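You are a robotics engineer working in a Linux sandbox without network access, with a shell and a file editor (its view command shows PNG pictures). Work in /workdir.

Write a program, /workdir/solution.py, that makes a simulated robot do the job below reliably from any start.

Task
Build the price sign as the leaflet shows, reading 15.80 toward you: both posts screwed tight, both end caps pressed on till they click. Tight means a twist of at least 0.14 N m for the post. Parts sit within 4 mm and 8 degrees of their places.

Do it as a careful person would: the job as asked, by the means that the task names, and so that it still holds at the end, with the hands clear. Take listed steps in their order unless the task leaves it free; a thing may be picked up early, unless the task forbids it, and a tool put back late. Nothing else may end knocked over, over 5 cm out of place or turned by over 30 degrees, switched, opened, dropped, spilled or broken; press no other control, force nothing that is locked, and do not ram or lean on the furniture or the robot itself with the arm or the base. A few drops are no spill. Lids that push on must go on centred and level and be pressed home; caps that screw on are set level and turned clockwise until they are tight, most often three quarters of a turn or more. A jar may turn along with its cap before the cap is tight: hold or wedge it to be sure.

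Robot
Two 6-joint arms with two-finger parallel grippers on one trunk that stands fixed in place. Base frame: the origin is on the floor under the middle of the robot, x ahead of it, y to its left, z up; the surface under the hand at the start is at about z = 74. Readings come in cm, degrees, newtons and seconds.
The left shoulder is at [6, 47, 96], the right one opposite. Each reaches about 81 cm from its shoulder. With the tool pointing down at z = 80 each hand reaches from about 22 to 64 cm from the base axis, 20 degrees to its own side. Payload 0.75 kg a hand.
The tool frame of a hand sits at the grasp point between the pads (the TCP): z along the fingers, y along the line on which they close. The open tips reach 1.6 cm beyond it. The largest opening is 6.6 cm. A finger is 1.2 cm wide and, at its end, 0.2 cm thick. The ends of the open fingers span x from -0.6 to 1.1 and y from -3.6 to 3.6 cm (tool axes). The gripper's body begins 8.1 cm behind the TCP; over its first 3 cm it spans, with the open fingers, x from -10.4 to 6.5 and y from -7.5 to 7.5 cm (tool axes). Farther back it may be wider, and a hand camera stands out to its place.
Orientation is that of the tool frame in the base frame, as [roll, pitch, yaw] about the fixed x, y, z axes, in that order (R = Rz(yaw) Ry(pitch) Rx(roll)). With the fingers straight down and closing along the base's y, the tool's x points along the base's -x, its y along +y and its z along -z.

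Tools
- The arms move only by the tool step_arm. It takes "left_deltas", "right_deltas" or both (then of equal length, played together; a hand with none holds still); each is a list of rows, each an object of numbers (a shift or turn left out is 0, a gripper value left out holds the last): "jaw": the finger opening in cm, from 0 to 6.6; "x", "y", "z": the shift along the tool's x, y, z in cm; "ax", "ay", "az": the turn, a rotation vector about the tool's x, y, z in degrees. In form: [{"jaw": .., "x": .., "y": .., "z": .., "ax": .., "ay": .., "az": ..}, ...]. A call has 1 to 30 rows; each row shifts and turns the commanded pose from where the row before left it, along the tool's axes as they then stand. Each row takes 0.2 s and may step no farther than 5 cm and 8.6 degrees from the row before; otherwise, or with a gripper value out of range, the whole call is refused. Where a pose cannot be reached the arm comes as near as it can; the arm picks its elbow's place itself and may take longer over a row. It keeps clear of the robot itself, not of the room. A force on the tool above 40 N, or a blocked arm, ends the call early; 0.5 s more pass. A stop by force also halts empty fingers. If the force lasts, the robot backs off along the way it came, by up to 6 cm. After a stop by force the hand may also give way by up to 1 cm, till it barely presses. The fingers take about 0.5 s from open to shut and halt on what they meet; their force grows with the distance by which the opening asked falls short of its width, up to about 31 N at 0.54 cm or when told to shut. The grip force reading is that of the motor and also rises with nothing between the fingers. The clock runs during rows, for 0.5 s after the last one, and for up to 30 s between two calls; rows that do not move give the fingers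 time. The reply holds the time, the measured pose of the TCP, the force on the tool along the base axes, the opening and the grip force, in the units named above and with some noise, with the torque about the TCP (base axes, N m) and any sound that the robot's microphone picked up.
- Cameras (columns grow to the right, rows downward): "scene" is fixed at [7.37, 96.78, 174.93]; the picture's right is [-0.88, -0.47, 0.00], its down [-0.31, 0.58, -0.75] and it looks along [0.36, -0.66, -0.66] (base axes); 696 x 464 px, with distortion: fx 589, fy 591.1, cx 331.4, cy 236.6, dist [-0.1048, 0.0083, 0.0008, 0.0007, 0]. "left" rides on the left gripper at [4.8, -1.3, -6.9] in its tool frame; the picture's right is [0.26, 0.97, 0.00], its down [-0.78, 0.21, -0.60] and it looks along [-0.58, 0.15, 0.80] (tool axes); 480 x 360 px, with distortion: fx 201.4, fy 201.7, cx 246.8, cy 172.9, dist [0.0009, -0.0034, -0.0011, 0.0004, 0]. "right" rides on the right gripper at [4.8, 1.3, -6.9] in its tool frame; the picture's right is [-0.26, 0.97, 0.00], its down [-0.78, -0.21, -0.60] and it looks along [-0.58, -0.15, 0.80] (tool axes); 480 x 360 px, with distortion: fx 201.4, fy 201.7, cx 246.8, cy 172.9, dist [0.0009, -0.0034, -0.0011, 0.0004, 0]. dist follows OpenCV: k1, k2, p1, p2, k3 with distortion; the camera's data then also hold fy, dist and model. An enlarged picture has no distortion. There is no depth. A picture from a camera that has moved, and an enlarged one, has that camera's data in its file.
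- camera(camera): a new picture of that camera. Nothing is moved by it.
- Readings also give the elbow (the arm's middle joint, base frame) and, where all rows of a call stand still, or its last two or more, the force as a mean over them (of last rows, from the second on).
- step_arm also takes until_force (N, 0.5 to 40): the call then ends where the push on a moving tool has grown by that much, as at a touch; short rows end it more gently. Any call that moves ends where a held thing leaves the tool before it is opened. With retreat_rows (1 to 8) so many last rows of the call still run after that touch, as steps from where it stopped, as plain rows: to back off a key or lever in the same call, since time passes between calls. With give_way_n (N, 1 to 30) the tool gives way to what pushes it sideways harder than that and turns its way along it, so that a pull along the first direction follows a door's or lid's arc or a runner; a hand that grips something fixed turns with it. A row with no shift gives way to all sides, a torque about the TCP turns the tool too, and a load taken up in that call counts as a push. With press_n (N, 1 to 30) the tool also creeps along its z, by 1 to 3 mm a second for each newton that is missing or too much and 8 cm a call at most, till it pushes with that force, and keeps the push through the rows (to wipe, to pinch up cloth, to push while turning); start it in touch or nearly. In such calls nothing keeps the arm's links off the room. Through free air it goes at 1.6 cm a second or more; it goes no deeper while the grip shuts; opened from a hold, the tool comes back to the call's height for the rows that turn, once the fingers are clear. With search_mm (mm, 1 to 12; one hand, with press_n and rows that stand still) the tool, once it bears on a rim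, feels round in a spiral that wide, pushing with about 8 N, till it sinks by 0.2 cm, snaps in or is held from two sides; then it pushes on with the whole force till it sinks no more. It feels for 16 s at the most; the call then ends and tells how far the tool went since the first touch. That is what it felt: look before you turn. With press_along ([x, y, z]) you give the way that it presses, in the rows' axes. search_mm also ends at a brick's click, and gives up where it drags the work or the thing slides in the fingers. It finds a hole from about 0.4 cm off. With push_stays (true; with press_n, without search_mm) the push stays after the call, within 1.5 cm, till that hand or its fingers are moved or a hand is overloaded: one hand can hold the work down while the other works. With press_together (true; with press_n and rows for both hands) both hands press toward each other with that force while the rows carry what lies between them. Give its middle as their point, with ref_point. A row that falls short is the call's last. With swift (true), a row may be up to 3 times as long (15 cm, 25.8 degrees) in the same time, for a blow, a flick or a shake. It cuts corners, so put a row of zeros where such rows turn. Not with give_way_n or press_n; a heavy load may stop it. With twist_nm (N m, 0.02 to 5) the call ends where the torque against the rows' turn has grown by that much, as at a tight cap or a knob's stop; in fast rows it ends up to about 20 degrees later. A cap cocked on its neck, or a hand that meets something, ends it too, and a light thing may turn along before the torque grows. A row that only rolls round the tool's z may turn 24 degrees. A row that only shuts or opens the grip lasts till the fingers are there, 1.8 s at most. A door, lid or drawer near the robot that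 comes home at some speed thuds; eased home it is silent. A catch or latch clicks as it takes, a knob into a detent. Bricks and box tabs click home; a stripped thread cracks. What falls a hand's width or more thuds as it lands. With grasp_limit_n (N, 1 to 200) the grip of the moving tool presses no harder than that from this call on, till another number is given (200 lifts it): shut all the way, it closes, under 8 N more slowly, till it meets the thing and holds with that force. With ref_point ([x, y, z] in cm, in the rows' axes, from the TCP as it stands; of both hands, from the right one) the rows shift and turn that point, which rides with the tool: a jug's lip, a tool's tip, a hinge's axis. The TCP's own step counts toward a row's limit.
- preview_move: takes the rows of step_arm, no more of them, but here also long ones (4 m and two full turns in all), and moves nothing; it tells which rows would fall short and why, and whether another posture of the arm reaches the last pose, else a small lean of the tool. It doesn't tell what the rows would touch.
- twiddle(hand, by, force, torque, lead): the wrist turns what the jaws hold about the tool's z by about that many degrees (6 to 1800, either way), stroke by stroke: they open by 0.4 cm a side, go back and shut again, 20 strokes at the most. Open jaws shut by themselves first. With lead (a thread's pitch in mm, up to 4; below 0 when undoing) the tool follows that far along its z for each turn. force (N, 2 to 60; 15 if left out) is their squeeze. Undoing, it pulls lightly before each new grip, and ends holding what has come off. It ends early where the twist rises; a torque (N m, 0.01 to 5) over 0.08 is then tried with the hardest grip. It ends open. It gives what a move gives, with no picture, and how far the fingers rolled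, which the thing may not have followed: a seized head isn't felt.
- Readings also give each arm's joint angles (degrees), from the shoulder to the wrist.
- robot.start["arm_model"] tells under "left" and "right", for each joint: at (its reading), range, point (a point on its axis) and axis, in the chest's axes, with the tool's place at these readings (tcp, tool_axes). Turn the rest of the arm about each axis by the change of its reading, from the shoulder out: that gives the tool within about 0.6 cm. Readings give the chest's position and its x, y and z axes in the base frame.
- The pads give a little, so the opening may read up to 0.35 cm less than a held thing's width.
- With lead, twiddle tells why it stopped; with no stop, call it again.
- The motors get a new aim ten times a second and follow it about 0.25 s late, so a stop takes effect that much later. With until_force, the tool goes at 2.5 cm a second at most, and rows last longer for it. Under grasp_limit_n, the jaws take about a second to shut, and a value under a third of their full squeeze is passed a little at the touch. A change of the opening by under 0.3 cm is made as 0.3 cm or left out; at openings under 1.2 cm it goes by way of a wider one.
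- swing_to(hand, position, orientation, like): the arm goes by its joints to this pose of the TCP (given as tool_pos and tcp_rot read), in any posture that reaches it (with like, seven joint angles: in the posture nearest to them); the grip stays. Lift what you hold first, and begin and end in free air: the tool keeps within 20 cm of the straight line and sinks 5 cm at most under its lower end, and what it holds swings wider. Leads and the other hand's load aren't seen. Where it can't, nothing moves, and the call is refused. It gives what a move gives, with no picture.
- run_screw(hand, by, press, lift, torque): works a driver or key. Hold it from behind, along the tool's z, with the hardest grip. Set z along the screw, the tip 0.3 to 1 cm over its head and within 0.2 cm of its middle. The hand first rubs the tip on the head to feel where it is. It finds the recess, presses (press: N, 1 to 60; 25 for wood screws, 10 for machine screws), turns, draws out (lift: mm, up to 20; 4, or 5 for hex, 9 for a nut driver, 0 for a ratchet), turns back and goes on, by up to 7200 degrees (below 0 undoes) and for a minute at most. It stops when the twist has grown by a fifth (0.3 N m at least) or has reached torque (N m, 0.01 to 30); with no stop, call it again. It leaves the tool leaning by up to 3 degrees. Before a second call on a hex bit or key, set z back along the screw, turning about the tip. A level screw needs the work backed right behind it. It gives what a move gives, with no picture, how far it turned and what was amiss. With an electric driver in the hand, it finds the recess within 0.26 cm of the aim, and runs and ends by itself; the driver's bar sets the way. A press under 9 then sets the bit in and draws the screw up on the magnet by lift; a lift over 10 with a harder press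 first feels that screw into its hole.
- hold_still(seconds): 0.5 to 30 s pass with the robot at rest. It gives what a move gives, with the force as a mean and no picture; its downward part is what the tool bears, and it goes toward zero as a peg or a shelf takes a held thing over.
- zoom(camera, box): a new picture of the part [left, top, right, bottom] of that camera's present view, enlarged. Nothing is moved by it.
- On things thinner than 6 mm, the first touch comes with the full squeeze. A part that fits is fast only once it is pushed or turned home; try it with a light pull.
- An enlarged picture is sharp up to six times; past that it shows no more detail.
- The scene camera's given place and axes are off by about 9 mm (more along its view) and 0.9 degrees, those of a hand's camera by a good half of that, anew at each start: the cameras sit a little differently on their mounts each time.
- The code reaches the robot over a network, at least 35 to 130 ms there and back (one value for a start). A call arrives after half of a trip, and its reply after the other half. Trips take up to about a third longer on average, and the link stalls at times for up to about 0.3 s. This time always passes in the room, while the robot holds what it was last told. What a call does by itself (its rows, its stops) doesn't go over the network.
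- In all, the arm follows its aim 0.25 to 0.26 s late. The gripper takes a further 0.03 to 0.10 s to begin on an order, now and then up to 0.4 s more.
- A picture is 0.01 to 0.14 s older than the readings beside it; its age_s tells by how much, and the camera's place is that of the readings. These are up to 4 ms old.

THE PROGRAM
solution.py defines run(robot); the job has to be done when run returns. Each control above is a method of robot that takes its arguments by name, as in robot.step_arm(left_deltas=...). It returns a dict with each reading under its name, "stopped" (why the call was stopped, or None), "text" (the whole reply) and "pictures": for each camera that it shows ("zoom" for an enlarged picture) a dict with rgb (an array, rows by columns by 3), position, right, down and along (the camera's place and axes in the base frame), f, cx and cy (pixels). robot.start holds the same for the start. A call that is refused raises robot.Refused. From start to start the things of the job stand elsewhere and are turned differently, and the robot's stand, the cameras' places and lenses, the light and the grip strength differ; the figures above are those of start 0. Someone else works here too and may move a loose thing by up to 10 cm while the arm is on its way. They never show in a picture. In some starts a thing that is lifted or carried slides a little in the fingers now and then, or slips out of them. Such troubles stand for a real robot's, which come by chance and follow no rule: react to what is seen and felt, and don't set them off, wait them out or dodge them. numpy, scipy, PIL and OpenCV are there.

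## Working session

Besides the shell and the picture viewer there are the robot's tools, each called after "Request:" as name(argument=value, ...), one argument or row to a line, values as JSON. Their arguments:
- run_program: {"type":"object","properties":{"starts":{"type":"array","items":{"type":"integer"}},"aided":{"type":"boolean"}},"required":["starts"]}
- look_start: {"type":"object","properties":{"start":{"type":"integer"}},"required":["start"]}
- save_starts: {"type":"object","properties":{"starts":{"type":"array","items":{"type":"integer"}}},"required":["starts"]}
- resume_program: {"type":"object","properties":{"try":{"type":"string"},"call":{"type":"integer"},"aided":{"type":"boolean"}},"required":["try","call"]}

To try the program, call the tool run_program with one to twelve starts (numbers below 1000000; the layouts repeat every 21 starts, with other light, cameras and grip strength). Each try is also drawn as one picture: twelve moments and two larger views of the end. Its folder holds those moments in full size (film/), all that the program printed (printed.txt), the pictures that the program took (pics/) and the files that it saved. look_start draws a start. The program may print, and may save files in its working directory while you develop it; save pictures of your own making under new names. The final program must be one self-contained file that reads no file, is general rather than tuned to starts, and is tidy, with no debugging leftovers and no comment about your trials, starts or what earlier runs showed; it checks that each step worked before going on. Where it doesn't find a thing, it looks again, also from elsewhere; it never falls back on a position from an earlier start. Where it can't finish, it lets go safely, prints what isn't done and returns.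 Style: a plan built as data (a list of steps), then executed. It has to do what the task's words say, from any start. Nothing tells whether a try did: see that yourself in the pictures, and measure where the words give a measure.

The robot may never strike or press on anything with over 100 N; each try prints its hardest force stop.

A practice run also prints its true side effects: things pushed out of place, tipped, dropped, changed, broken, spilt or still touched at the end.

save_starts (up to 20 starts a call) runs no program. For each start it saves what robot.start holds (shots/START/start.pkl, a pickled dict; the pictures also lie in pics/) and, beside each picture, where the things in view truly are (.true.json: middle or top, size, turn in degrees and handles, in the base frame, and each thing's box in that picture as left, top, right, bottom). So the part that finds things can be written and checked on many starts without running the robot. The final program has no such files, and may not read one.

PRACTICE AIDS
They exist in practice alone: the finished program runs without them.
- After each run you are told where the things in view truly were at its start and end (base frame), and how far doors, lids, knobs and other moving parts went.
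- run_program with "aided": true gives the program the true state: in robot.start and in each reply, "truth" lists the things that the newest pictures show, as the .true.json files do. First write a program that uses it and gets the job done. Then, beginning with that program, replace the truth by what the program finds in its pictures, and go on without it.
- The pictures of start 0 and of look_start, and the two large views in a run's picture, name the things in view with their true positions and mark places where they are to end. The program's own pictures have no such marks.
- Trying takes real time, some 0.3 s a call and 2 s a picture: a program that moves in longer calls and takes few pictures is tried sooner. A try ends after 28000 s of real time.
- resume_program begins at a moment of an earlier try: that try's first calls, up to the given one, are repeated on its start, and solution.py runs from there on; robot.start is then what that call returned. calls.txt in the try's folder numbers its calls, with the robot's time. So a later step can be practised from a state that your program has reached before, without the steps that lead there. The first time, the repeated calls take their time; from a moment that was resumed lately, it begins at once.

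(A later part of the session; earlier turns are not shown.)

Request:
run_program(
  starts=[371,380,363,365,360,361,362,364,377,378,400,392],
  aided=true,
)

```text
start 371: the program ran to its end; ended at 1553 s after 1216 calls; force stops 0; side effects: none; picture: runs/056_start371/film.png
truly, at the start (base frame, cm): sign frame middle [50.2, -22.9, 79.5], turned 94.0 degrees; figure one tile middle [56.5, 31.9, 77.6], turned -90.0 degrees; figure five tile middle [63.5, 42.7, 77.6], turned -90.0 degrees; point tile middle [56.5, 37.3, 77.6], turned -90.0 degrees; figure eight tile middle [56.5, 48.1, 77.6], turned -90.0 degrees; figure zero tile middle [63.5, 48.1, 77.6], turned -90.0 degrees; top rail middle [61.1, -22.7, 75.4], turned -88.0 degrees; offer card middle [69.0, -20.0, 78.1], turned -90.0 degrees; post middle [38.4, 42.7, 75.2], turned 50.0 degrees; post middle [48.5, 3.0, 75.2], turned 63.0 degrees; end cap middle [47.8, 17.0, 75.1], turned 159.0 degrees; end cap middle [55.8, 18.0, 75.1], turned 27.0 degrees; sign base middle [65.0, 10.0, 75.2], turned -90.0 degrees; figure nine tile middle [63.5, 31.9, 77.6], turned -90.0 degrees; figure three tile middle [56.5, 42.7, 77.6], turned -90.0 degrees; figure six tile middle [63.5, 37.3, 77.6], turned -90.0 degrees
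truly, at the end (base frame, cm): sign frame middle [34.7, 3.3, 89.0], turned -86.0 degrees; figure one tile middle [34.3, 9.7, 88.7], turned -86.0 degrees; figure five tile middle [34.6, 5.5, 88.7], turned -86.0 degrees; point tile middle [34.9, 1.1, 88.7], turned -86.0 degrees; figure eight tile middle [35.1, -3.2, 88.7], turned -86.0 degrees; figure zero tile middle [35.4, -7.4, 88.7], turned -86.0 degrees; top rail middle [34.6, 3.3, 93.3], turned -86.0 degrees; offer card middle [34.6, 3.3, 97.1], turned -86.0 degrees; post middle [34.1, 12.2, 80.2], turned -102.0 degrees; post middle [35.2, -5.8, 80.2], turned 53.0 degrees; end cap middle [35.6, -10.3, 94.4], turned 72.0 degrees; end cap middle [33.8, 16.8, 94.4], turned -98.0 degrees
Trying to lay the left post ready: the left post is not where it was
Trying to draw the base within reach: the base is not where it was
Trying to press the right cap on: the left arm cannot reach that pose

start 380: the program ran to its end; ended at 1767 s after 1396 calls; force stops 2, the hardest at 40 N; side effects: none; picture: runs/056_start380/film.png
truly, at the start (base frame, cm): sign frame middle [46.2, -29.7, 79.5], turned -92.0 degrees; figure one tile middle [56.5, 31.9, 77.6], turned -90.0 degrees; figure five tile middle [63.5, 42.7, 77.6], turned -90.0 degrees; point tile middle [56.5, 37.3, 77.6], turned -90.0 degrees; figure eight tile middle [56.5, 48.1, 77.6], turned -90.0 degrees; figure zero tile middle [63.5, 48.1, 77.6], turned -90.0 degrees; top rail middle [41.2, -7.8, 75.4], turned -16.0 degrees; offer card middle [69.0, -20.0, 78.1], turned -90.0 degrees; post middle [48.6, 22.7, 75.2], turned -95.0 degrees; post middle [51.9, 10.2, 75.2], turned -91.0 degrees; end cap middle [55.2, 19.8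, 75.1], turned 157.0 degrees; end cap middle [46.1, 9.2, 75.1], turned -51.0 degrees; sign base middle [65.0, 10.0, 75.2], turned -90.0 degrees
truly, at the end (base frame, cm): sign frame middle [35.4, 4.8, 89.0], turned -83.0 degrees; figure one tile middle [34.7, 11.1, 88.7], turned -83.0 degrees; figure five tile middle [35.1, 6.9, 88.7], turned -83.0 degrees; point tile middle [35.7, 2.6, 88.7], turned -83.0 degrees; figure zero tile middle [36.6, -5.9, 88.7], turned -83.0 degrees; top rail middle [35.4, 4.7, 93.3], turned 97.0 degrees; offer card middle [35.4, 4.7, 97.1], turned -83.0 degrees; post middle [34.4, 13.7, 80.2], turned 39.0 degrees; post middle [36.4, -4.2, 80.2], turned -179.0 degrees; end cap middle [33.8, 18.3, 94.4], turned -102.0 degrees; end cap middle [37.0, -8.7, 94.4], turned -17.0 degrees
Trying to screw the left post tight: the left post does not go into its place

start 363: the program ran to its end; ended at 1488 s after 1218 calls; force stops 3, the hardest at 40 N; side effects: none; picture: runs/056_start363/film.png
truly, at the start (base frame, cm): sign frame middle [36.2, -11.3, 79.5], turned -63.0 degrees; figure one tile middle [56.5, 31.9, 77.6], turned -90.0 degrees; figure five tile middle [63.5, 42.7, 77.6], turned -90.0 degrees; point tile middle [56.5, 37.3, 77.6], turned -90.0 degrees; figure eight tile middle [56.5, 48.1, 77.6], turned -90.0 degrees; figure zero tile middle [63.5, 48.1, 77.6], turned -90.0 degrees; top rail middle [54.5, -20.3, 75.4], turned -73.0 degrees; offer card middle [69.0, -20.0, 78.1], turned -90.0 degrees; post middle [41.7, 24.6, 75.2], turned -158.0 degrees; post middle [53.9, 6.7, 75.2], turned 122.0 degrees; end cap middle [49.6, 21.3, 75.1], turned -98.0 degrees; end cap middle [42.2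, 9.3, 75.1], turned -180.0 degrees; figure nine tile middle [63.5, 31.9, 77.6], turned -90.0 degrees; figure three tile middle [56.5, 42.7, 77.6], turned -90.0 degrees; figure six tile middle [63.5, 37.3, 77.6], turned -90.0 degrees; sign base middle [65.0, 10.0, 75.2], turned -90.0 degrees
truly, at the end (base frame, cm): sign frame middle [36.0, 3.7, 89.0], turned -87.0 degrees; figure one tile middle [35.7, 10.1, 88.7], turned -87.0 degrees; figure five tile middle [35.9, 5.8, 88.7], turned -87.0 degrees; point tile middle [36.1, 1.6, 88.7], turned -87.0 degrees; figure eight tile middle [36.4, -2.7, 88.7], turned -87.0 degrees; figure zero tile middle [36.5, -7.0, 88.7], turned -87.0 degrees; top rail middle [36.0, 3.7, 93.3], turned -87.0 degrees; offer card middle [36.1, 3.8, 97.1], turned -87.0 degrees; post middle [35.5, 12.7, 80.2], turned -177.0 degrees; post middle [36.5, -5.3, 80.2], turned -177.0 degrees; end cap middle [35.3, 17.3, 94.4], turned 59.0 degrees; end cap middle [36.7, -9.9, 94.4], turned 146.0 degrees
Trying to lay the right cap ready: the right cap is not where it was
Trying to draw the base within reach: the base is not where it was

start 365: the program ran to its end; ended at 1328 s after 1041 calls; force stops 0; side effects: none; picture: runs/056_start365/film.png
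truly, at the start (base frame, cm): sign frame middle [54.6, -23.4, 79.5], turned -84.0 degrees; figure one tile middle [56.5, 31.9, 77.6], turned -90.0 degrees; figure five tile middle [63.5, 42.7, 77.6], turned -90.0 degrees; point tile middle [56.5, 37.3, 77.6], turned -90.0 degrees; figure eight tile middle [56.5, 48.1, 77.6], turned -90.0 degrees; figure zero tile middle [63.5, 48.1, 77.6], turned -90.0 degrees; top rail middle [62.6, -25.1, 75.4], turned -92.0 degrees; offer card middle [69.0, -20.0, 78.1], turned -90.0 degrees; post middle [47.2, 38.6, 75.2], turned -149.0 degrees; post middle [44.4, -11.3, 75.2], turned 47.0 degrees; end cap middle [50.2, 14.1, 75.1], turned 15.0 degrees; end cap middle [56.6, 4.3, 75.1], turned -163.0 degrees; sign base middle [65.0, 10.0, 75.2], turned -90.0 degrees; figure nine tile middle [63.5, 31.9, 77.6], turned -90.0 degrees
truly, at the end (base frame, cm): sign frame middle [38.0, 5.2, 89.0], turned -89.0 degrees; figure one tile middle [37.9, 11.6, 88.7], turned -89.0 degrees; figure five tile middle [38.0, 7.3, 88.7], turned -89.0 degrees; point tile middle [38.1, 3.0, 88.7], turned -89.0 degrees; figure eight tile middle [38.1, -1.2, 88.7], turned -89.0 degrees; figure zero tile middle [38.2, -5.5, 88.7], turned -89.0 degrees; top rail middle [38.0, 5.2, 93.3], turned -89.0 degrees; offer card middle [38.1, 5.2, 97.1], turned -89.0 degrees; post middle [37.9, 14.2, 80.2], turned 167.0 degrees; post middle [38.2, -3.8, 80.2], turned -102.0 degrees; end cap middle [37.8, 18.8, 94.4], turned -64.0 degrees; end cap middle [38.2, -8.4, 94.4], turned 35.0 degrees

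start 360: the program ran to its end; ended at 1483 s after 1162 calls; force stops 0; side effects: none; picture: runs/056_start360/film.png
truly, at the start (base frame, cm): sign frame middle [35.6, -25.6, 79.5], turned 89.0 degrees; figure one tile middle [51.5, 16.9, 77.6], turned -90.0 degrees; figure five tile middle [58.5, 27.7, 77.6], turned -90.0 degrees; point tile middle [51.5, 22.3, 77.6], turned -90.0 degrees; figure eight tile middle [51.5, 33.1, 77.6], turned -90.0 degrees; figure zero tile middle [58.5, 33.1, 77.6], turned -90.0 degrees; top rail middle [53.1, -37.5, 75.4], turned 101.0 degrees; offer card middle [64.0, -35.0, 78.1], turned -90.0 degrees; post middle [38.7, 10.0, 75.2], turned 97.0 degrees; post middle [70.9, -19.4, 75.2], turned 44.0 degrees; end cap middle [46.4, 12.8, 75.1], turned -104.0 degrees; end cap middle [50.2, -5.5, 75.1], turned 53.0 degrees; figure nine tile middle [58.5, 16.9, 77.6], turned -90.0 degrees; figure three tile middle [51.5, 27.7, 77.6], turned -90.0 degrees; figure six tile middle [58.5, 22.3, 77.6], turned -90.0 degrees; sign base middle [60.0, -5.0, 75.2], turned -90.0 degrees
truly, at the end (base frame, cm): sign frame middle [33.3, 5.0, 89.0], turned -85.0 degrees; figure one tile middle [32.8, 11.4, 88.7], turned -85.0 degrees; figure five tile middle [33.1, 7.1, 88.7], turned -85.0 degrees; point tile middle [33.5, 2.9, 88.7], turned -85.0 degrees; top rail middle [33.3, 5.0, 93.3], turned 95.0 degrees; offer card middle [33.3, 5.0, 97.1], turned -85.0 degrees; post middle [32.6, 14.0, 80.2], turned 96.0 degrees; post middle [34.1, -3.9, 80.2], turned -145.0 degrees; end cap middle [32.1, 18.6, 94.4], turned -4.0 degrees; end cap middle [34.5, -8.5, 94.4], turned 44.0 degrees

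start 361: the program ran to its end; ended at 1484 s after 1157 calls; force stops 0; side effects: none; picture: runs/056_start361/film.png
truly, at the start (base frame, cm): sign frame middle [42.3, -8.5, 79.5], turned -7.0 degrees; figure one tile middle [46.5, 31.9, 77.6], turned -90.0 degrees; figure five tile middle [53.5, 42.7, 77.6], turned -90.0 degrees; point tile middle [46.5, 37.3, 77.6], turned -90.0 degrees; figure eight tile middle [46.5, 48.1, 77.6], turned -90.0 degrees; figure zero tile middle [53.5, 48.1, 77.6], turned -90.0 degrees; top rail middle [46.8, -33.3, 75.4], turned -95.0 degrees; offer card middle [59.0, -20.0, 78.1], turned -90.0 degrees; post middle [41.8, 44.4, 75.2], turned -59.0 degrees; post middle [39.7, -21.4, 75.2], turned -103.0 degrees; end cap middle [43.7, 16.9, 75.1], turned -119.0 degrees; end cap middle [33.2, 16.2, 75.1], turned -36.0 degrees; sign base middle [55.0, 10.0, 75.2], turned -90.0 degrees; figure nine tile middle [53.5, 31.9, 77.6], turned -90.0 degrees; figure six tile middle [53.5, 37.3, 77.6], turned -90.0 degrees; figure three tile middle [46.5, 42.7, 77.6], turned -90.0 degrees
truly, at the end (base frame, cm): sign frame middle [34.6, 4.3, 89.0], turned -88.0 degrees; figure one tile middle [34.4, 10.7, 88.7], turned -88.0 degrees; figure five tile middle [34.6, 6.4, 88.7], turned -88.0 degrees; point tile middle [34.7, 2.1, 88.7], turned -88.0 degrees; figure eight tile middle [34.8, -2.2, 88.7], turned -88.0 degrees; figure zero tile middle [34.9, -6.5, 88.7], turned -88.0 degrees; top rail middle [34.6, 4.2, 93.3], turned -88.0 degrees; offer card middle [34.6, 4.1, 97.1], turned -88.0 degrees; post middle [34.4, 13.3, 80.2], turned 132.0 degrees; post middle [34.9, -4.7, 80.2], turned 107.0 degrees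; end cap middle [34.2, 17.9, 94.4], turned 160.0 degrees; end cap middle [35.0, -9.3, 94.4], turned 62.0 degrees
Trying to find all parts: not found: right post

start 362: the program ran to its end; ended at 1659 s after 1350 calls; force stops 2, the hardest at 40 N; side effects: none; picture: runs/056_start362/film.png
truly, at the start (base frame, cm): sign frame middle [53.8, -30.6, 79.5], turned -78.0 degrees; figure one tile middle [51.5, 26.9, 77.6], turned -90.0 degrees; figure five tile middle [58.5, 37.7, 77.6], turned -90.0 degrees; point tile middle [51.5, 32.3, 77.6], turned -90.0 degrees; figure eight tile middle [51.5, 43.1, 77.6], turned -90.0 degrees; figure zero tile middle [58.5, 43.1, 77.6], turned -90.0 degrees; top rail middle [30.6, -10.2, 75.4], turned 79.0 degrees; offer card middle [64.0, -25.0, 78.1], turned -90.0 degrees; post middle [45.1, 16.7, 75.2], turned 160.0 degrees; post middle [43.0, 4.8, 75.2], turned -19.0 degrees; end cap middle [51.2, 11.2, 75.1], turned 6.0 degrees; end cap middle [49.2, -5.2, 75.1], turned -111.0 degrees; figure nine tile middle [58.5, 26.9, 77.6], turned -90.0 degrees; figure three tile middle [51.5, 37.7, 77.6], turned -90.0 degrees; figure six tile middle [58.5, 32.3, 77.6], turned -90.0 degrees; sign base middle [60.0, 5.0, 75.2], turned -90.0 degrees
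truly, at the end (base frame, cm): sign frame middle [36.4, 3.8, 89.0], turned -92.0 degrees; figure one tile middle [36.6, 10.3, 88.7], turned -92.0 degrees; figure five tile middle [36.5, 6.0, 88.7], turned -92.0 degrees; point tile middle [36.3, 1.7, 88.7], turned -92.0 degrees; figure eight tile middle [36.2, -2.6, 88.7], turned -92.0 degrees; figure zero tile middle [36.1, -6.9, 88.7], turned -92.0 degrees; top rail middle [36.4, 3.9, 93.3], turned 88.0 degrees; offer card middle [36.4, 3.9, 97.1], turned -92.0 degrees; post middle [36.7, 12.7, 80.2], turned -122.0 degrees; post middle [36.1, -5.2, 80.2], turned -126.0 degrees; end cap middle [36.8, 17.4, 94.4], turned -22.0 degrees; end cap middle [36.0, -9.8, 94.4], turned -168.0 degrees
Trying to seat the card: the card is not where it was
Trying to seat the card: the card is not where it was
Trying to seat the card: the card is not where it was
Trying to seat the card: the card is not where it was
Trying to seat the card: the card is not where it was
Trying to seat the card: the card is not where it was
Trying to seat the card: the card is not where it was

start 364: the program ran to its end; ended at 1498 s after 1097 calls; force stops 0; side effects: none; picture: runs/056_start364/film.png
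truly, at the start (base frame, cm): sign frame middle [35.1, -20.7, 79.5], turned 130.0 degrees; figure one tile middle [51.5, 31.9, 77.6], turned -90.0 degrees; figure five tile middle [58.5, 42.7, 77.6], turned -90.0 degrees; point tile middle [51.5, 37.3, 77.6], turned -90.0 degrees; figure eight tile middle [51.5, 48.1, 77.6], turned -90.0 degrees; figure zero tile middle [58.5, 48.1, 77.6], turned -90.0 degrees; top rail middle [56.9, -25.5, 75.4], turned -84.0 degrees; offer card middle [64.0, -20.0, 78.1], turned -90.0 degrees; post middle [37.0, 34.6, 75.2], turned 116.0 degrees; post middle [47.5, -1.2, 75.2], turned -25.0 degrees; end cap middle [71.4, 23.7, 75.1], turned -52.0 degrees; end cap middle [47.1, 14.2, 75.1], turned 52.0 degrees; sign base middle [60.0, 10.0, 75.2], turned -90.0 degrees; figure nine tile middle [58.5, 31.9, 77.6], turned -90.0 degrees; figure six tile middle [58.5, 37.3, 77.6], turned -90.0 degrees; figure three tile middle [51.5, 42.7, 77.6], turned -90.0 degrees
truly, at the end (base frame, cm): sign frame middle [36.0, 4.2, 89.0], turned -91.0 degrees; figure five tile middle [36.0, 6.4, 88.7], turned -91.0 degrees; point tile middle [36.0, 2.1, 88.7], turned -91.0 degrees; figure zero tile middle [35.9, -6.5, 88.7], turned -91.0 degrees; top rail middle [36.0, 4.2, 93.3], turned -90.0 degrees; offer card middle [36.0, 4.3, 97.1], turned -90.0 degrees; post middle [36.1, 13.2, 80.2], turned -110.0 degrees; post middle [35.9, -4.8, 80.2], turned 89.0 degrees; end cap middle [36.2, 17.8, 94.4], turned -133.0 degrees; end cap middle [35.8, -9.4, 94.4], turned -104.0 degrees
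Trying to lay the right post ready: the right post is not where it was

start 377: the program ran to its end; ended at 1533 s after 1219 calls; force stops 4, the hardest at 40 N; side effects: none; picture: runs/056_start377/film.png
truly, at the start (base frame, cm): sign frame middle [34.9, -7.6, 79.5], turned -91.0 degrees; figure one tile middle [56.5, 31.9, 77.6], turned -90.0 degrees; figure five tile middle [63.5, 42.7, 77.6], turned -90.0 degrees; point tile middle [56.5, 37.3, 77.6], turned -90.0 degrees; figure eight tile middle [56.5, 48.1, 77.6], turned -90.0 degrees; figure zero tile middle [63.5, 48.1, 77.6], turned -90.0 degrees; top rail middle [46.1, -17.8, 75.4], turned 100.0 degrees; offer card middle [69.0, -20.0, 78.1], turned -90.0 degrees; post middle [45.4, 21.4, 75.2], turned -1.0 degrees; post middle [50.0, 5.2, 75.2], turned -130.0 degrees; end cap middle [49.5, 35.1, 75.1], turned 166.0 degrees; end cap middle [51.3, 12.8, 75.1], turned -37.0 degrees; figure three tile middle [56.5, 42.7, 77.6], turned -90.0 degrees; figure nine tile middle [63.5, 31.9, 77.6], turned -90.0 degrees; figure six tile middle [63.5, 37.3, 77.6], turned -90.0 degrees; sign base middle [65.0, 10.0, 75.2], turned -90.0 degrees
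truly, at the end (base frame, cm): sign frame middle [35.1, 3.8, 89.0], turned -85.0 degrees; figure one tile middle [34.6, 10.3, 88.7], turned -85.0 degrees; figure five tile middle [34.9, 6.0, 88.7], turned -85.0 degrees; point tile middle [35.3, 1.6, 88.7], turned -85.0 degrees; figure eight tile middle [35.6, -2.6, 88.7], turned -85.0 degrees; figure zero tile middle [36.0, -6.9, 88.7], turned -85.0 degrees; top rail middle [35.1, 3.9, 93.3], turned 95.0 degrees; offer card middle [35.1, 3.8, 97.1], turned -85.0 degrees; post middle [34.4, 12.8, 80.2], turned -9.0 degrees; post middle [35.8, -5.1, 80.2], turned -85.0 degrees; end cap middle [34.0, 17.4, 94.4], turned -43.0 degrees; end cap middle [36.2, -9.7, 94.4], turned 45.0 degrees; figure three tile middle [56.5, 42.7, 77.6], turned -90.0 degrees
Trying to lay the left post ready: the left arm was stopped: stopped in row 5 (left hand): the held thing left the tool; the commanded pose is now the measured one
Trying to press the right cap on: the left arm cannot reach that pose

start 378: the program ran to its end; ended at 1460 s after 1124 calls; force stops 0; side effects: none; picture: runs/056_start378/film.png
truly, at the start (base frame, cm): sign frame middle [49.7, -29.2, 79.5], turned -86.0 degrees; figure one tile middle [51.5, 26.9, 77.6], turned -90.0 degrees; figure five tile middle [58.5, 37.7, 77.6], turned -90.0 degrees; point tile middle [51.5, 32.3, 77.6], turned -90.0 degrees; figure eight tile middle [51.5, 43.1, 77.6], turned -90.0 degrees; figure zero tile middle [58.5, 43.1, 77.6], turned -90.0 degrees; top rail middle [57.0, -29.0, 75.4], turned -96.0 degrees; offer card middle [64.0, -25.0, 78.1], turned -90.0 degrees; post middle [44.1, 11.6, 75.2], turned -101.0 degrees; post middle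 [69.8, -22.9, 75.2], turned -74.0 degrees; end cap middle [38.6, 8.8, 75.1], turned -174.0 degrees; end cap middle [40.0, -13.2, 75.1], turned 108.0 degrees
truly, at the end (base frame, cm): sign frame middle [35.5, 3.5, 89.0], turned -86.0 degrees; figure one tile middle [35.0, 9.9, 88.7], turned -86.0 degrees; figure five tile middle [35.3, 5.6, 88.7], turned -86.0 degrees; point tile middle [35.6, 1.4, 88.7], turned -86.0 degrees; figure eight tile middle [36.0, -3.0, 88.7], turned -86.0 degrees; figure zero tile middle [36.3, -7.2, 88.7], turned -86.0 degrees; top rail middle [35.5, 3.5, 93.3], turned -86.0 degrees; offer card middle [35.5, 3.4, 97.1], turned -86.0 degrees; post middle [34.8, 12.5, 80.2], turned 152.0 degrees; post middle [36.1, -5.5, 80.2], turned -16.0 degrees; end cap middle [34.4, 17.1, 94.4], turned 150.0 degrees; end cap middle [36.5, -10.1, 94.4], turned -108.0 degrees
Trying to seat the card: the right arm cannot go straight there

start 400: the program ran to its end; ended at 1587 s after 1276 calls; force stops 5, the hardest at 40 N; side effects: none; picture: runs/056_start400/film.png
truly, at the start (base frame, cm): sign frame middle [48.8, -20.1, 79.5], turned -68.0 degrees; figure one tile middle [56.5, 31.9, 77.6], turned -90.0 degrees; figure five tile middle [63.5, 42.7, 77.6], turned -90.0 degrees; point tile middle [56.5, 37.3, 77.6], turned -90.0 degrees; figure eight tile middle [56.5, 48.1, 77.6], turned -90.0 degrees; figure zero tile middle [63.5, 48.1, 77.6], turned -90.0 degrees; top rail middle [60.2, -21.3, 75.4], turned -85.0 degrees; offer card middle [69.0, -20.0, 78.1], turned -90.0 degrees; post middle [46.2, 44.2, 75.2], turned -129.0 degrees; post middle [50.4, 2.4, 75.2], turned -15.0 degrees; end cap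 middle [48.1, 21.6, 75.1], turned -46.0 degrees; end cap middle [53.8, 16.1, 75.1], turned 63.0 degrees; sign base middle [65.0, 10.0, 75.2], turned -90.0 degrees
truly, at the end (base frame, cm): sign frame middle [35.8, 3.8, 89.0], turned -90.0 degrees; figure one tile middle [35.9, 10.2, 88.7], turned -90.0 degrees; figure five tile middle [35.9, 5.9, 88.7], turned -90.0 degrees; point tile middle [35.8, 1.7, 88.7], turned -90.0 degrees; figure eight tile middle [35.8, -2.7, 88.7], turned -90.0 degrees; figure zero tile middle [35.8, -7.0, 88.7], turned -91.0 degrees; top rail middle [35.8, 3.8, 93.3], turned -90.0 degrees; offer card middle [35.8, 3.8, 97.1], turned -90.0 degrees; post middle [35.9, 12.8, 80.2], turned -94.0 degrees; post middle [35.8, -5.2, 80.2], turned -98.0 degrees; end cap middle [35.9, 17.4, 94.4], turned -81.0 degrees; end cap middle [35.8, -9.8, 94.4], turned -168.0 degrees
Trying to screw the right post tight: the right arm cannot reach that pose
Trying to screw the right post tight: the right post is not where it was
Trying to press the right cap on: the left arm cannot reach that pose

start 392: the program ran to its end; ended at 1457 s after 1132 calls; force stops 0; side effects: none; picture: runs/056_start392/film.png
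truly, at the start (base frame, cm): sign frame middle [50.2, -22.9, 79.5], turned 94.0 degrees; figure one tile middle [56.5, 31.9, 77.6], turned -90.0 degrees; figure five tile middle [63.5, 42.7, 77.6], turned -90.0 degrees; point tile middle [56.5, 37.3, 77.6], turned -90.0 degrees; figure eight tile middle [56.5, 48.1, 77.6], turned -90.0 degrees; figure zero tile middle [63.5, 48.1, 77.6], turned -90.0 degrees; top rail middle [61.1, -22.7, 75.4], turned -88.0 degrees; offer card middle [69.0, -20.0, 78.1], turned -90.0 degrees; post middle [38.4, 42.7, 75.2], turned 50.0 degrees; post middle [48.5, 3.0, 75.2], turned 63.0 degrees; end cap middle [47.8, 17.0, 75.1], turned 159.0 degrees; end cap middle [55.8, 18.0, 75.1], turned 27.0 degrees; sign base middle [65.0, 10.0, 75.2], turned -90.0 degrees; figure nine tile middle [63.5, 31.9, 77.6], turned -90.0 degrees; figure three tile middle [56.5, 42.7, 77.6], turned -90.0 degrees
truly, at the end (base frame, cm): sign frame middle [35.6, 3.6, 89.0], turned -90.0 degrees; figure one tile middle [35.6, 10.1, 88.7], turned -90.0 degrees; figure five tile middle [35.6, 5.7, 88.7], turned -90.0 degrees; point tile middle [35.6, 1.4, 88.7], turned -91.0 degrees; figure eight tile middle [35.6, -2.8, 88.7], turned -90.0 degrees; figure zero tile middle [35.6, -7.2, 88.7], turned -90.0 degrees; top rail middle [35.6, 3.7, 93.3], turned -90.0 degrees; offer card middle [35.7, 3.7, 97.1], turned -90.0 degrees; post middle [35.6, 12.6, 80.2], turned -60.0 degrees; post middle [35.6, -5.4, 80.2], turned 1.0 degrees; end cap middle [35.6, -10.0, 94.4], turned 71.0 degrees; end cap middle [35.6, 17.2, 94.4], turned -37.0 degrees
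```

```bash
cd /workdir && ls && ls runs | tail -5 && wc -l src/*.py
```

```text
dev
pics
runs
shots
solution.py
src
src_bak1
src_bak2
src_bak3
src_bak4
src_bak5
src_bak6
src_bak7
src_bak8
src_bak9
start0
056_start377
056_start378
056_start380
056_start392
056_start400
   104 src/a_geometry.py
   173 src/b_shapes.py
   114 src/c_kinematics.py
   130 src/d_belief.py
   238 src/e_vision.py
   195 src/f_arm.py
   252 src/g_cell.py
   236 src/h_grasps.py
   323 src/i_find.py
   362 src/j_skills.py
   277 src/k_job.py
  2404 total
```

```bash
cd /workdir && cp -r src src_bak10 && cat src/k_job.py
```

```text
from j_skills import *
# ---------------------------------------------------------------- the job

PRICE, PITCH = '15.80', 0.125
Step = namedtuple('Step', 'title action arguments', defaults=[()])


class Builder(Handler):
    """The steps of the job."""

    def lane(self):
        """The part of the table over which the base has yet to slide, and where the sign is built."""
        return [np.vstack([apply(T, BASE.skin) for T in (self.base.world, WORK)])]

    def in_lane(self, part):
        P = apply(part.world, part.shape.skin)
        return self.holder(part) or part.parent is None and self.table.at(self.table.from_outlines(self.lane()), P).min() < berth(P)

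    def stage(self, part, end, clear):
        """Moves a part over the table until one move takes it to one of the grasps end; returns that move."""
        for _ in range(6):
            start = grasps_now(self, part)
            if start is None:
                self.pick(part, tight_move(self, part))
                continue
            direct, in_way = best_move(self, part.kind, start, end), clear and self.in_lane(part)
            if direct.cost < 8 and not in_way:
                return direct
            cost, spot, move = best_stop(self, part, start, end, self.lane() if clear else [])
            if direct.cost <= cost and np.isfinite(direct.cost) and not in_way:
                return direct
            if move is None:
                break
            self.pick(part, move)
            self.put(move.arm, spot @ move.spin)
        raise Trouble(f'no way is found to bring the {part.name} to its place')

    def make_ready(self, part, T, urgency):
        """Clears a part out of the base's lane, to where it can be taken to the pose T on the base.

        A part that is hemmed in waits for a later, more urgent round, as there may be more room by then.
        """
        if part.ready or urgency + bool(self.in_lane(part)) < 2 and grasps_now(self, part) is None:
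            return
        self.stage(part, fitting_grasps(self, part, WORK @ T, crowded=False), True)
        part.ready = True

    def haul(self, arm, stud, shift):
        """Draws a pinched stud along, bearing down ever more if the fingertips ride up; returns how far it went."""
        start, gripped, weight = self.base.world, arm.tool.world, 7.0
        aims = arm.aims_for(arm.paced(arm.straight(pose(shift) @ gripped), 0.4))
        aims, shares = np.array(4 * aims[:1] + aims), np.minimum(np.arange(1, len(aims) + 5) / 5, 1)
        with contextlib.suppress(Trouble):
            for some in np.array_split(np.arange(len(aims)), len(aims) // 6 + 1):
                moved = apply(arm.tool.world, TIP) - apply(gripped, TIP)
                weight = np.clip(weight + 15 * moved[2], 3, 16)
                force = towing_force(towed(start, stud, moved * (1, 1, 0))[-1], shift)
                log('   drag', moved, weight, arm.force, arm.jaw)
                if 0.45 < arm.jaw < 1.3:
                    arm.send([aims[k] + arm.yielding(shares[k] * force - weight * Z) for k in some])
        moved = (apply(arm.tool.world, TIP) - apply(gripped, TIP)) * (1, 1, 0)
        return moved if arm.jaw > 0.45 else unit(moved) * max(np.linalg.norm(moved) - 2.5, 0)

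    def pull(self, arm, stud, tool, shift):
        """Pinches a stud, draws the base by it and looks where the base has got to."""
        base = self.base
        tool = inv(base.world) @ tool
        self.park(self.other(arm))
        self.go(arm, arm.solve(base.world @ tool @ pose(-BACK_OFF * Z)), STUD_OPENING)
        self.check_lying(arm, base)
        arm.glide(base.world @ tool @ pose(-1.8 * Z))
        self.check_lying(arm, base, apply(base.world, stud), 6)
        arm.glide(base.world @ tool)
        arm.settle(base.world @ tool, 0.15, 0.1)
        arm.grip(0)
        log('   grip y', arm.tool.world[:3, 1], 'z', arm.tool.world[:3, 2], 'q', arm.q.round())
        base.T = towed(base.world, stud, self.haul(arm, stud, shift))[-1]
        self.belief.loosen(base, slack(0.3, 2.0) * ON_TABLE)
        arm.anchor()
        self.withdraw(arm, STUD_OPENING)
        predicted = base.world  # dev
        self.confirm(self.picture(self.scene, base.middle, 20), base, slack(0.3, 2.0) * ON_TABLE)
        self.check_lying(arm, base)
        log('  pull', arm.side, stud[0], shift, 'pred err', twist(inv(predicted) @ base.world) * [1, 1, 1, 57, 57, 57], base.at, heading(base.world))

    def draw_base(self):
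        failed = []
        for pulls in range(14):
            distance, turned = apart(self.base.world, WORK)
            if distance < 2 + pulls / 6 and turned < 3 + pulls / 3:
                return
            before, (arm, stud, tool, shift) = self.base.world, next_pull(self, self.base, failed)
            self.pull(arm, stud, tool, shift)
            failed = failed + [(arm, stud[0])] if apart(before, self.base.world)[0] < 0.5 else []
        raise Trouble('the base could not be drawn within reach')

    def seat(self, part, place):
        """Fetches a part and lowers it into its place; returns the arm and the pose that the part has there."""
        move = self.stage(part, fitting_grasps(self, part, place.parent.world @ place.T), False)
        self.pick(part, move)
        part.seats[place.parent] = place.T
        self.lower(move.arm, place, move.spin)
        return move.arm, place.T @ move.spin

    @staticmethod
    def sits(part, place):
        return (part.parent is place.parent and np.linalg.norm(part.T[:3, 3] - place.T[:3, 3]) < 0.3 + place.rest
                and angle(part.T[:3, 2], Z) < 5)

    def insert(self, part, place):
        if not self.sits(part, place):
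            arm, T = self.seat(part, place)
            self.let_go(arm, place.parent.world @ T, place.parent, slack((0.1, 0.05, 0.03 + place.rest), (1, 0.2, 0.3)))
            log('   sits', twist(inv(T) @ part.T) * [1, 1, 1, 57, 57, 57])
        if not self.sits(part, place):
            raise Trouble(f'the {part.name} does not sit in its place')

    def stroke(self, arm, post, squeeze, count, resisted):
        """Grips a post on its stud and turns it by up to count times 30 degrees; returns whether it resisted."""
        arm.grip(0, grasp_limit_n=squeeze)
        rise, twists = post.T[2, 3] - BASE_TOP, [0.0, 0.0]
        while len(twists) < count + 2 and arm.jaw > 2 and not (rise < 0.12 and min(twists[-2:]) > resisted):
            reply = arm.step([{'az': 15, 'z': PITCH / 24}] * 2)
            twists.append(reply[arm.side + '_torque'][2])
            rise -= PITCH / 12
        log('   stroke h %.2f' % (post.T[2, 3] - BASE_TOP), arm.jaw, twists[2:], arm.q[5].round(), arm.force)
        arm.grip(3.6, grasp_limit_n=200)
        post.T = pose((BASE_TOP + max(rise, 0) - post.T[2, 3]) * Z) @ post.T
        return min(twists[-2:]) > resisted

    def wind_back(self, arm, post):
        """Centres the open fingers on a post with the wrist wound back; returns how high the post stands."""
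        arm.anchor()
        q = arm.solve(pose(post.at + 7.6 * Z) @ turn(Z, np.arange(0, 360, 5.0)) @ DOWN)
        q = q[np.abs(q[:, 5] - 155 * arm.chain.sign).argmin()]
        arm.follow([q])
        view = self.picture(arm.camera)
        self.confirm(view, self.base, 2 * NUDGED)
        if self.confirm(view, post, slack((0, 0, 0.1))) < 0.35:
            raise Lost(post)
        arm.settle(pose(post.at + 7.6 * Z, arm.frames(q)[2][:3, :3]), 0.1, 0.2)
        return post.T[2, 3] - BASE_TOP

    def set_on_stud(self, post, place):
        """Leaves an open hand round the top of a post that stands on its stud; returns the arm."""
        if self.sits(post, place):
            grasps = fitting_grasps(self, post, post.world)
            move = best_move(self, post.kind, grasps, grasps)
            self.reach(post, move)
            return move.arm
        arm, T = self.seat(post, place)
        seat, arm.held = place.parent.world @ T, None
        self.belief.attach(post, place.parent)
        self.belief.loosen(post, slack(0.3, 3))
        self.belief.constrain(post, place.parent, seat, seat, slack((0.02, 0.02, np.inf), (0.3, 0.3, np.inf)))
        arm.grip(3.6)
        return arm

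    def screw(self, post, place):
        """Turns a post on its stud until it is down and the fingers slip on it in a firm grip."""
        arm, snug = self.set_on_stud(post, place), False
        tests = itertools.chain([(25, 4, 0.23), (200, 4, 0.21), (200, 4, 0.19)], itertools.repeat((200, 4, 0.17)))
        for _ in range(14):
            height = self.wind_back(arm, post)
            if snug and height < 0.15 and self.stroke(arm, post, *next(tests)):
                arm.anchor()
                return self.withdraw(arm, 3.6)
            snug = snug and height < 0.15 or self.stroke(arm, post, 15, 10, 0.16) or height < 0.06
        raise Trouble(f'the {post.name} does not come tight')

    def press_on(self, cap, place):
        """Sets a cap on its pin and presses on it with the shut fingertips until it clicks."""
        self.insert(cap, place)

        def over(height, rolls=0.0):
            return pose(cap.at + (CAP.high[2] + height) * Z) @ turn(Z, rolls) @ DOWN @ pose(-TIP)

        options = []
        for arm in self.arms:
            rolls = np.arange(0, 360, 15.0)
            q = arm.solve(over(BACK_OFF, rolls))
            good = (joint_room(q) > 3) & (joint_room(arm.solve(over(0, rolls))) > 3)
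            options += zip(np.linalg.norm((q[good] - arm.q) * SWAY, axis=1) - q[good, 2], itertools.repeat(arm), rolls[good])
        if not options:
            raise Trouble(f'the {cap.name} is out of reach')
        _, arm, roll = min(options, key=lambda option: option[0])
        self.park(self.other(arm))
        self.go(arm, arm.solve(over(BACK_OFF, roll)), 3.0)
        arm.glide(over(1.5, roll))
        self.check_lying(arm, cap, cap.middle, 5)
        arm.grip(0)
        arm.settle(over(0.6, roll), 0.08, 0.2)
        arm.sink(over(-0.8, roll), 32)
        arm.glide(over(BACK_OFF, roll))
        if sum(arm.clicks for arm in self.arms) <= self.caps.index(cap):
            raise Trouble(f'the {cap.name} did not click')

    def confront(self, part):
        """Brings a hand's camera to look at a part of the sign from as far in front as it can; returns the camera."""
        return self.visit(part.middle, 26, lambda sights: 2 * angle(sights, self.base.world[:3, 1]))

    def crown(self, card, place):
        """Seats the card and measures it from in front, since it may have come to rest on one end of its slot."""
        self.insert(card, place)
        camera = self.confront(card)
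        if camera is None:
            return
        self.belief.loosen(card, FACE_ON, card.world @ pose(CARD.middle))
        self.look(camera)
        marks = self.look(camera, card.middle, 11)
        log('   front', twist(inv(place.T) @ card.T) * [1, 1, 1, 57, 57, 57], [marks.get(body) for body in self.bodies_of(card)], unit(card.middle - camera.at))
        if max(marks.get(body, 0) for body in self.bodies_of(card)) < 0.5 or not self.sits(card, place):
            raise Trouble('the card is not seen to be down in its slot')

    def review(self, jobs):
        """Makes sure that every part is still in its place, from close by where the scene camera leaves a doubt."""
        self.stand_clear()
        marks = self.look(self.scene, self.frame.middle, 22)
        for part, place in jobs:
            mark = marks.get(part, 1)
            if mark < 0.3 and (camera := self.confront(part)):
                mark = self.confirm(self.picture(camera), part, slack(0.02, 0.1))
            if mark < 0.3 or not self.sits(part, place):
                raise Trouble(f'the {part.name} is not seen in its place')
        self.stand_clear()

    def plan(self):
        base, frame = self.base, self.frame
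        posts = [(part, Place(base, pose(stud), 1.1, 0.5)) for part, stud in zip(self.posts, STUDS)]
        framing = frame, Place(base, pose((BASE_TOP + POST_TOP) * Z), 1.6)
        tiles = [(self.tiles[sign], Place(frame, pose((x, 0, BEAM_TOP)), 1.4)) for sign, x in zip(PRICE, SLOT_X)]
        railing = self.rail, Place(frame, pose(UPRIGHT_TOP * Z), 2.6)
        caps = [(part, Place(frame, pose((s * PIN_X, 0, UPRIGHT_TOP + RAIL_TOP)), 1.2, 0.27)) for part, s in zip(self.caps, (-1, 1))]
        offer = self.card, Place(frame, pose((UPRIGHT_TOP + RAIL_TOP) * Z), 1.4)
        loose = [(part, place.T if place.parent is base else framing[1].T @ place.T) for part, place in [*caps, *posts, framing, railing]]
        readying = [[Step(f'lay the {part.name} ready', self.make_ready, (part, T, urgency)) for part, T in loose] for urgency in range(3)]
        return [Step('find the large things', self.sight_table),
                *(Step(f'calibrate the {arm.side} arm', self.calibrate, (arm,)) for arm in self.arms),
                Step('find all parts', self.take_stock),
                Step('read the tiles', self.read_tiles),
                *readying[0],
                *readying[1],
                Step('draw the base within reach', self.draw_base),
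                *readying[2],
                *(Step(f'screw the {job[0].name} tight', self.screw, job) for job in posts),
                *(Step(f'seat the {job[0].name}', self.insert, job) for job in [framing, *tiles, railing]),
                *(Step(f'press the {job[0].name} on', self.press_on, job) for job in caps),
                Step('seat the card', self.crown, offer),
                Step('check the finished sign', self.review, ([*posts, framing, *tiles, railing, *caps, offer],))]

    def attempt(self, step, tries=10, search=True):
        """Carries out a step, anew after any trouble and a search for what is missing; returns whether it worked."""
        last = None
        for _ in range(tries):
            try:
                if last is not None:
                    self.recover(last)
                if last is not None and search:
                    self.survey()
                step.action(*step.arguments)
                return True
            except (Trouble, self.robot.Refused, ValueError) as trouble:
                print(f'Trying to {step.title}: {trouble}')
                log('!! TROUBLE', step.title, ':', str(trouble)[:200])
                last = trouble
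        return False


def run(robot):
    builder = Builder(robot)
    plan = builder.plan()
    done = list(itertools.takewhile(builder.attempt, plan))
    if len(done) == len(plan):
        print('The sign is built.')
    else:
        print('Not done:', '; '.join(dict.fromkeys(step.title for step in plan[len(done):])))
        builder.attempt(Step('let go and stand clear', builder.stand_clear), 4, search=False)
```

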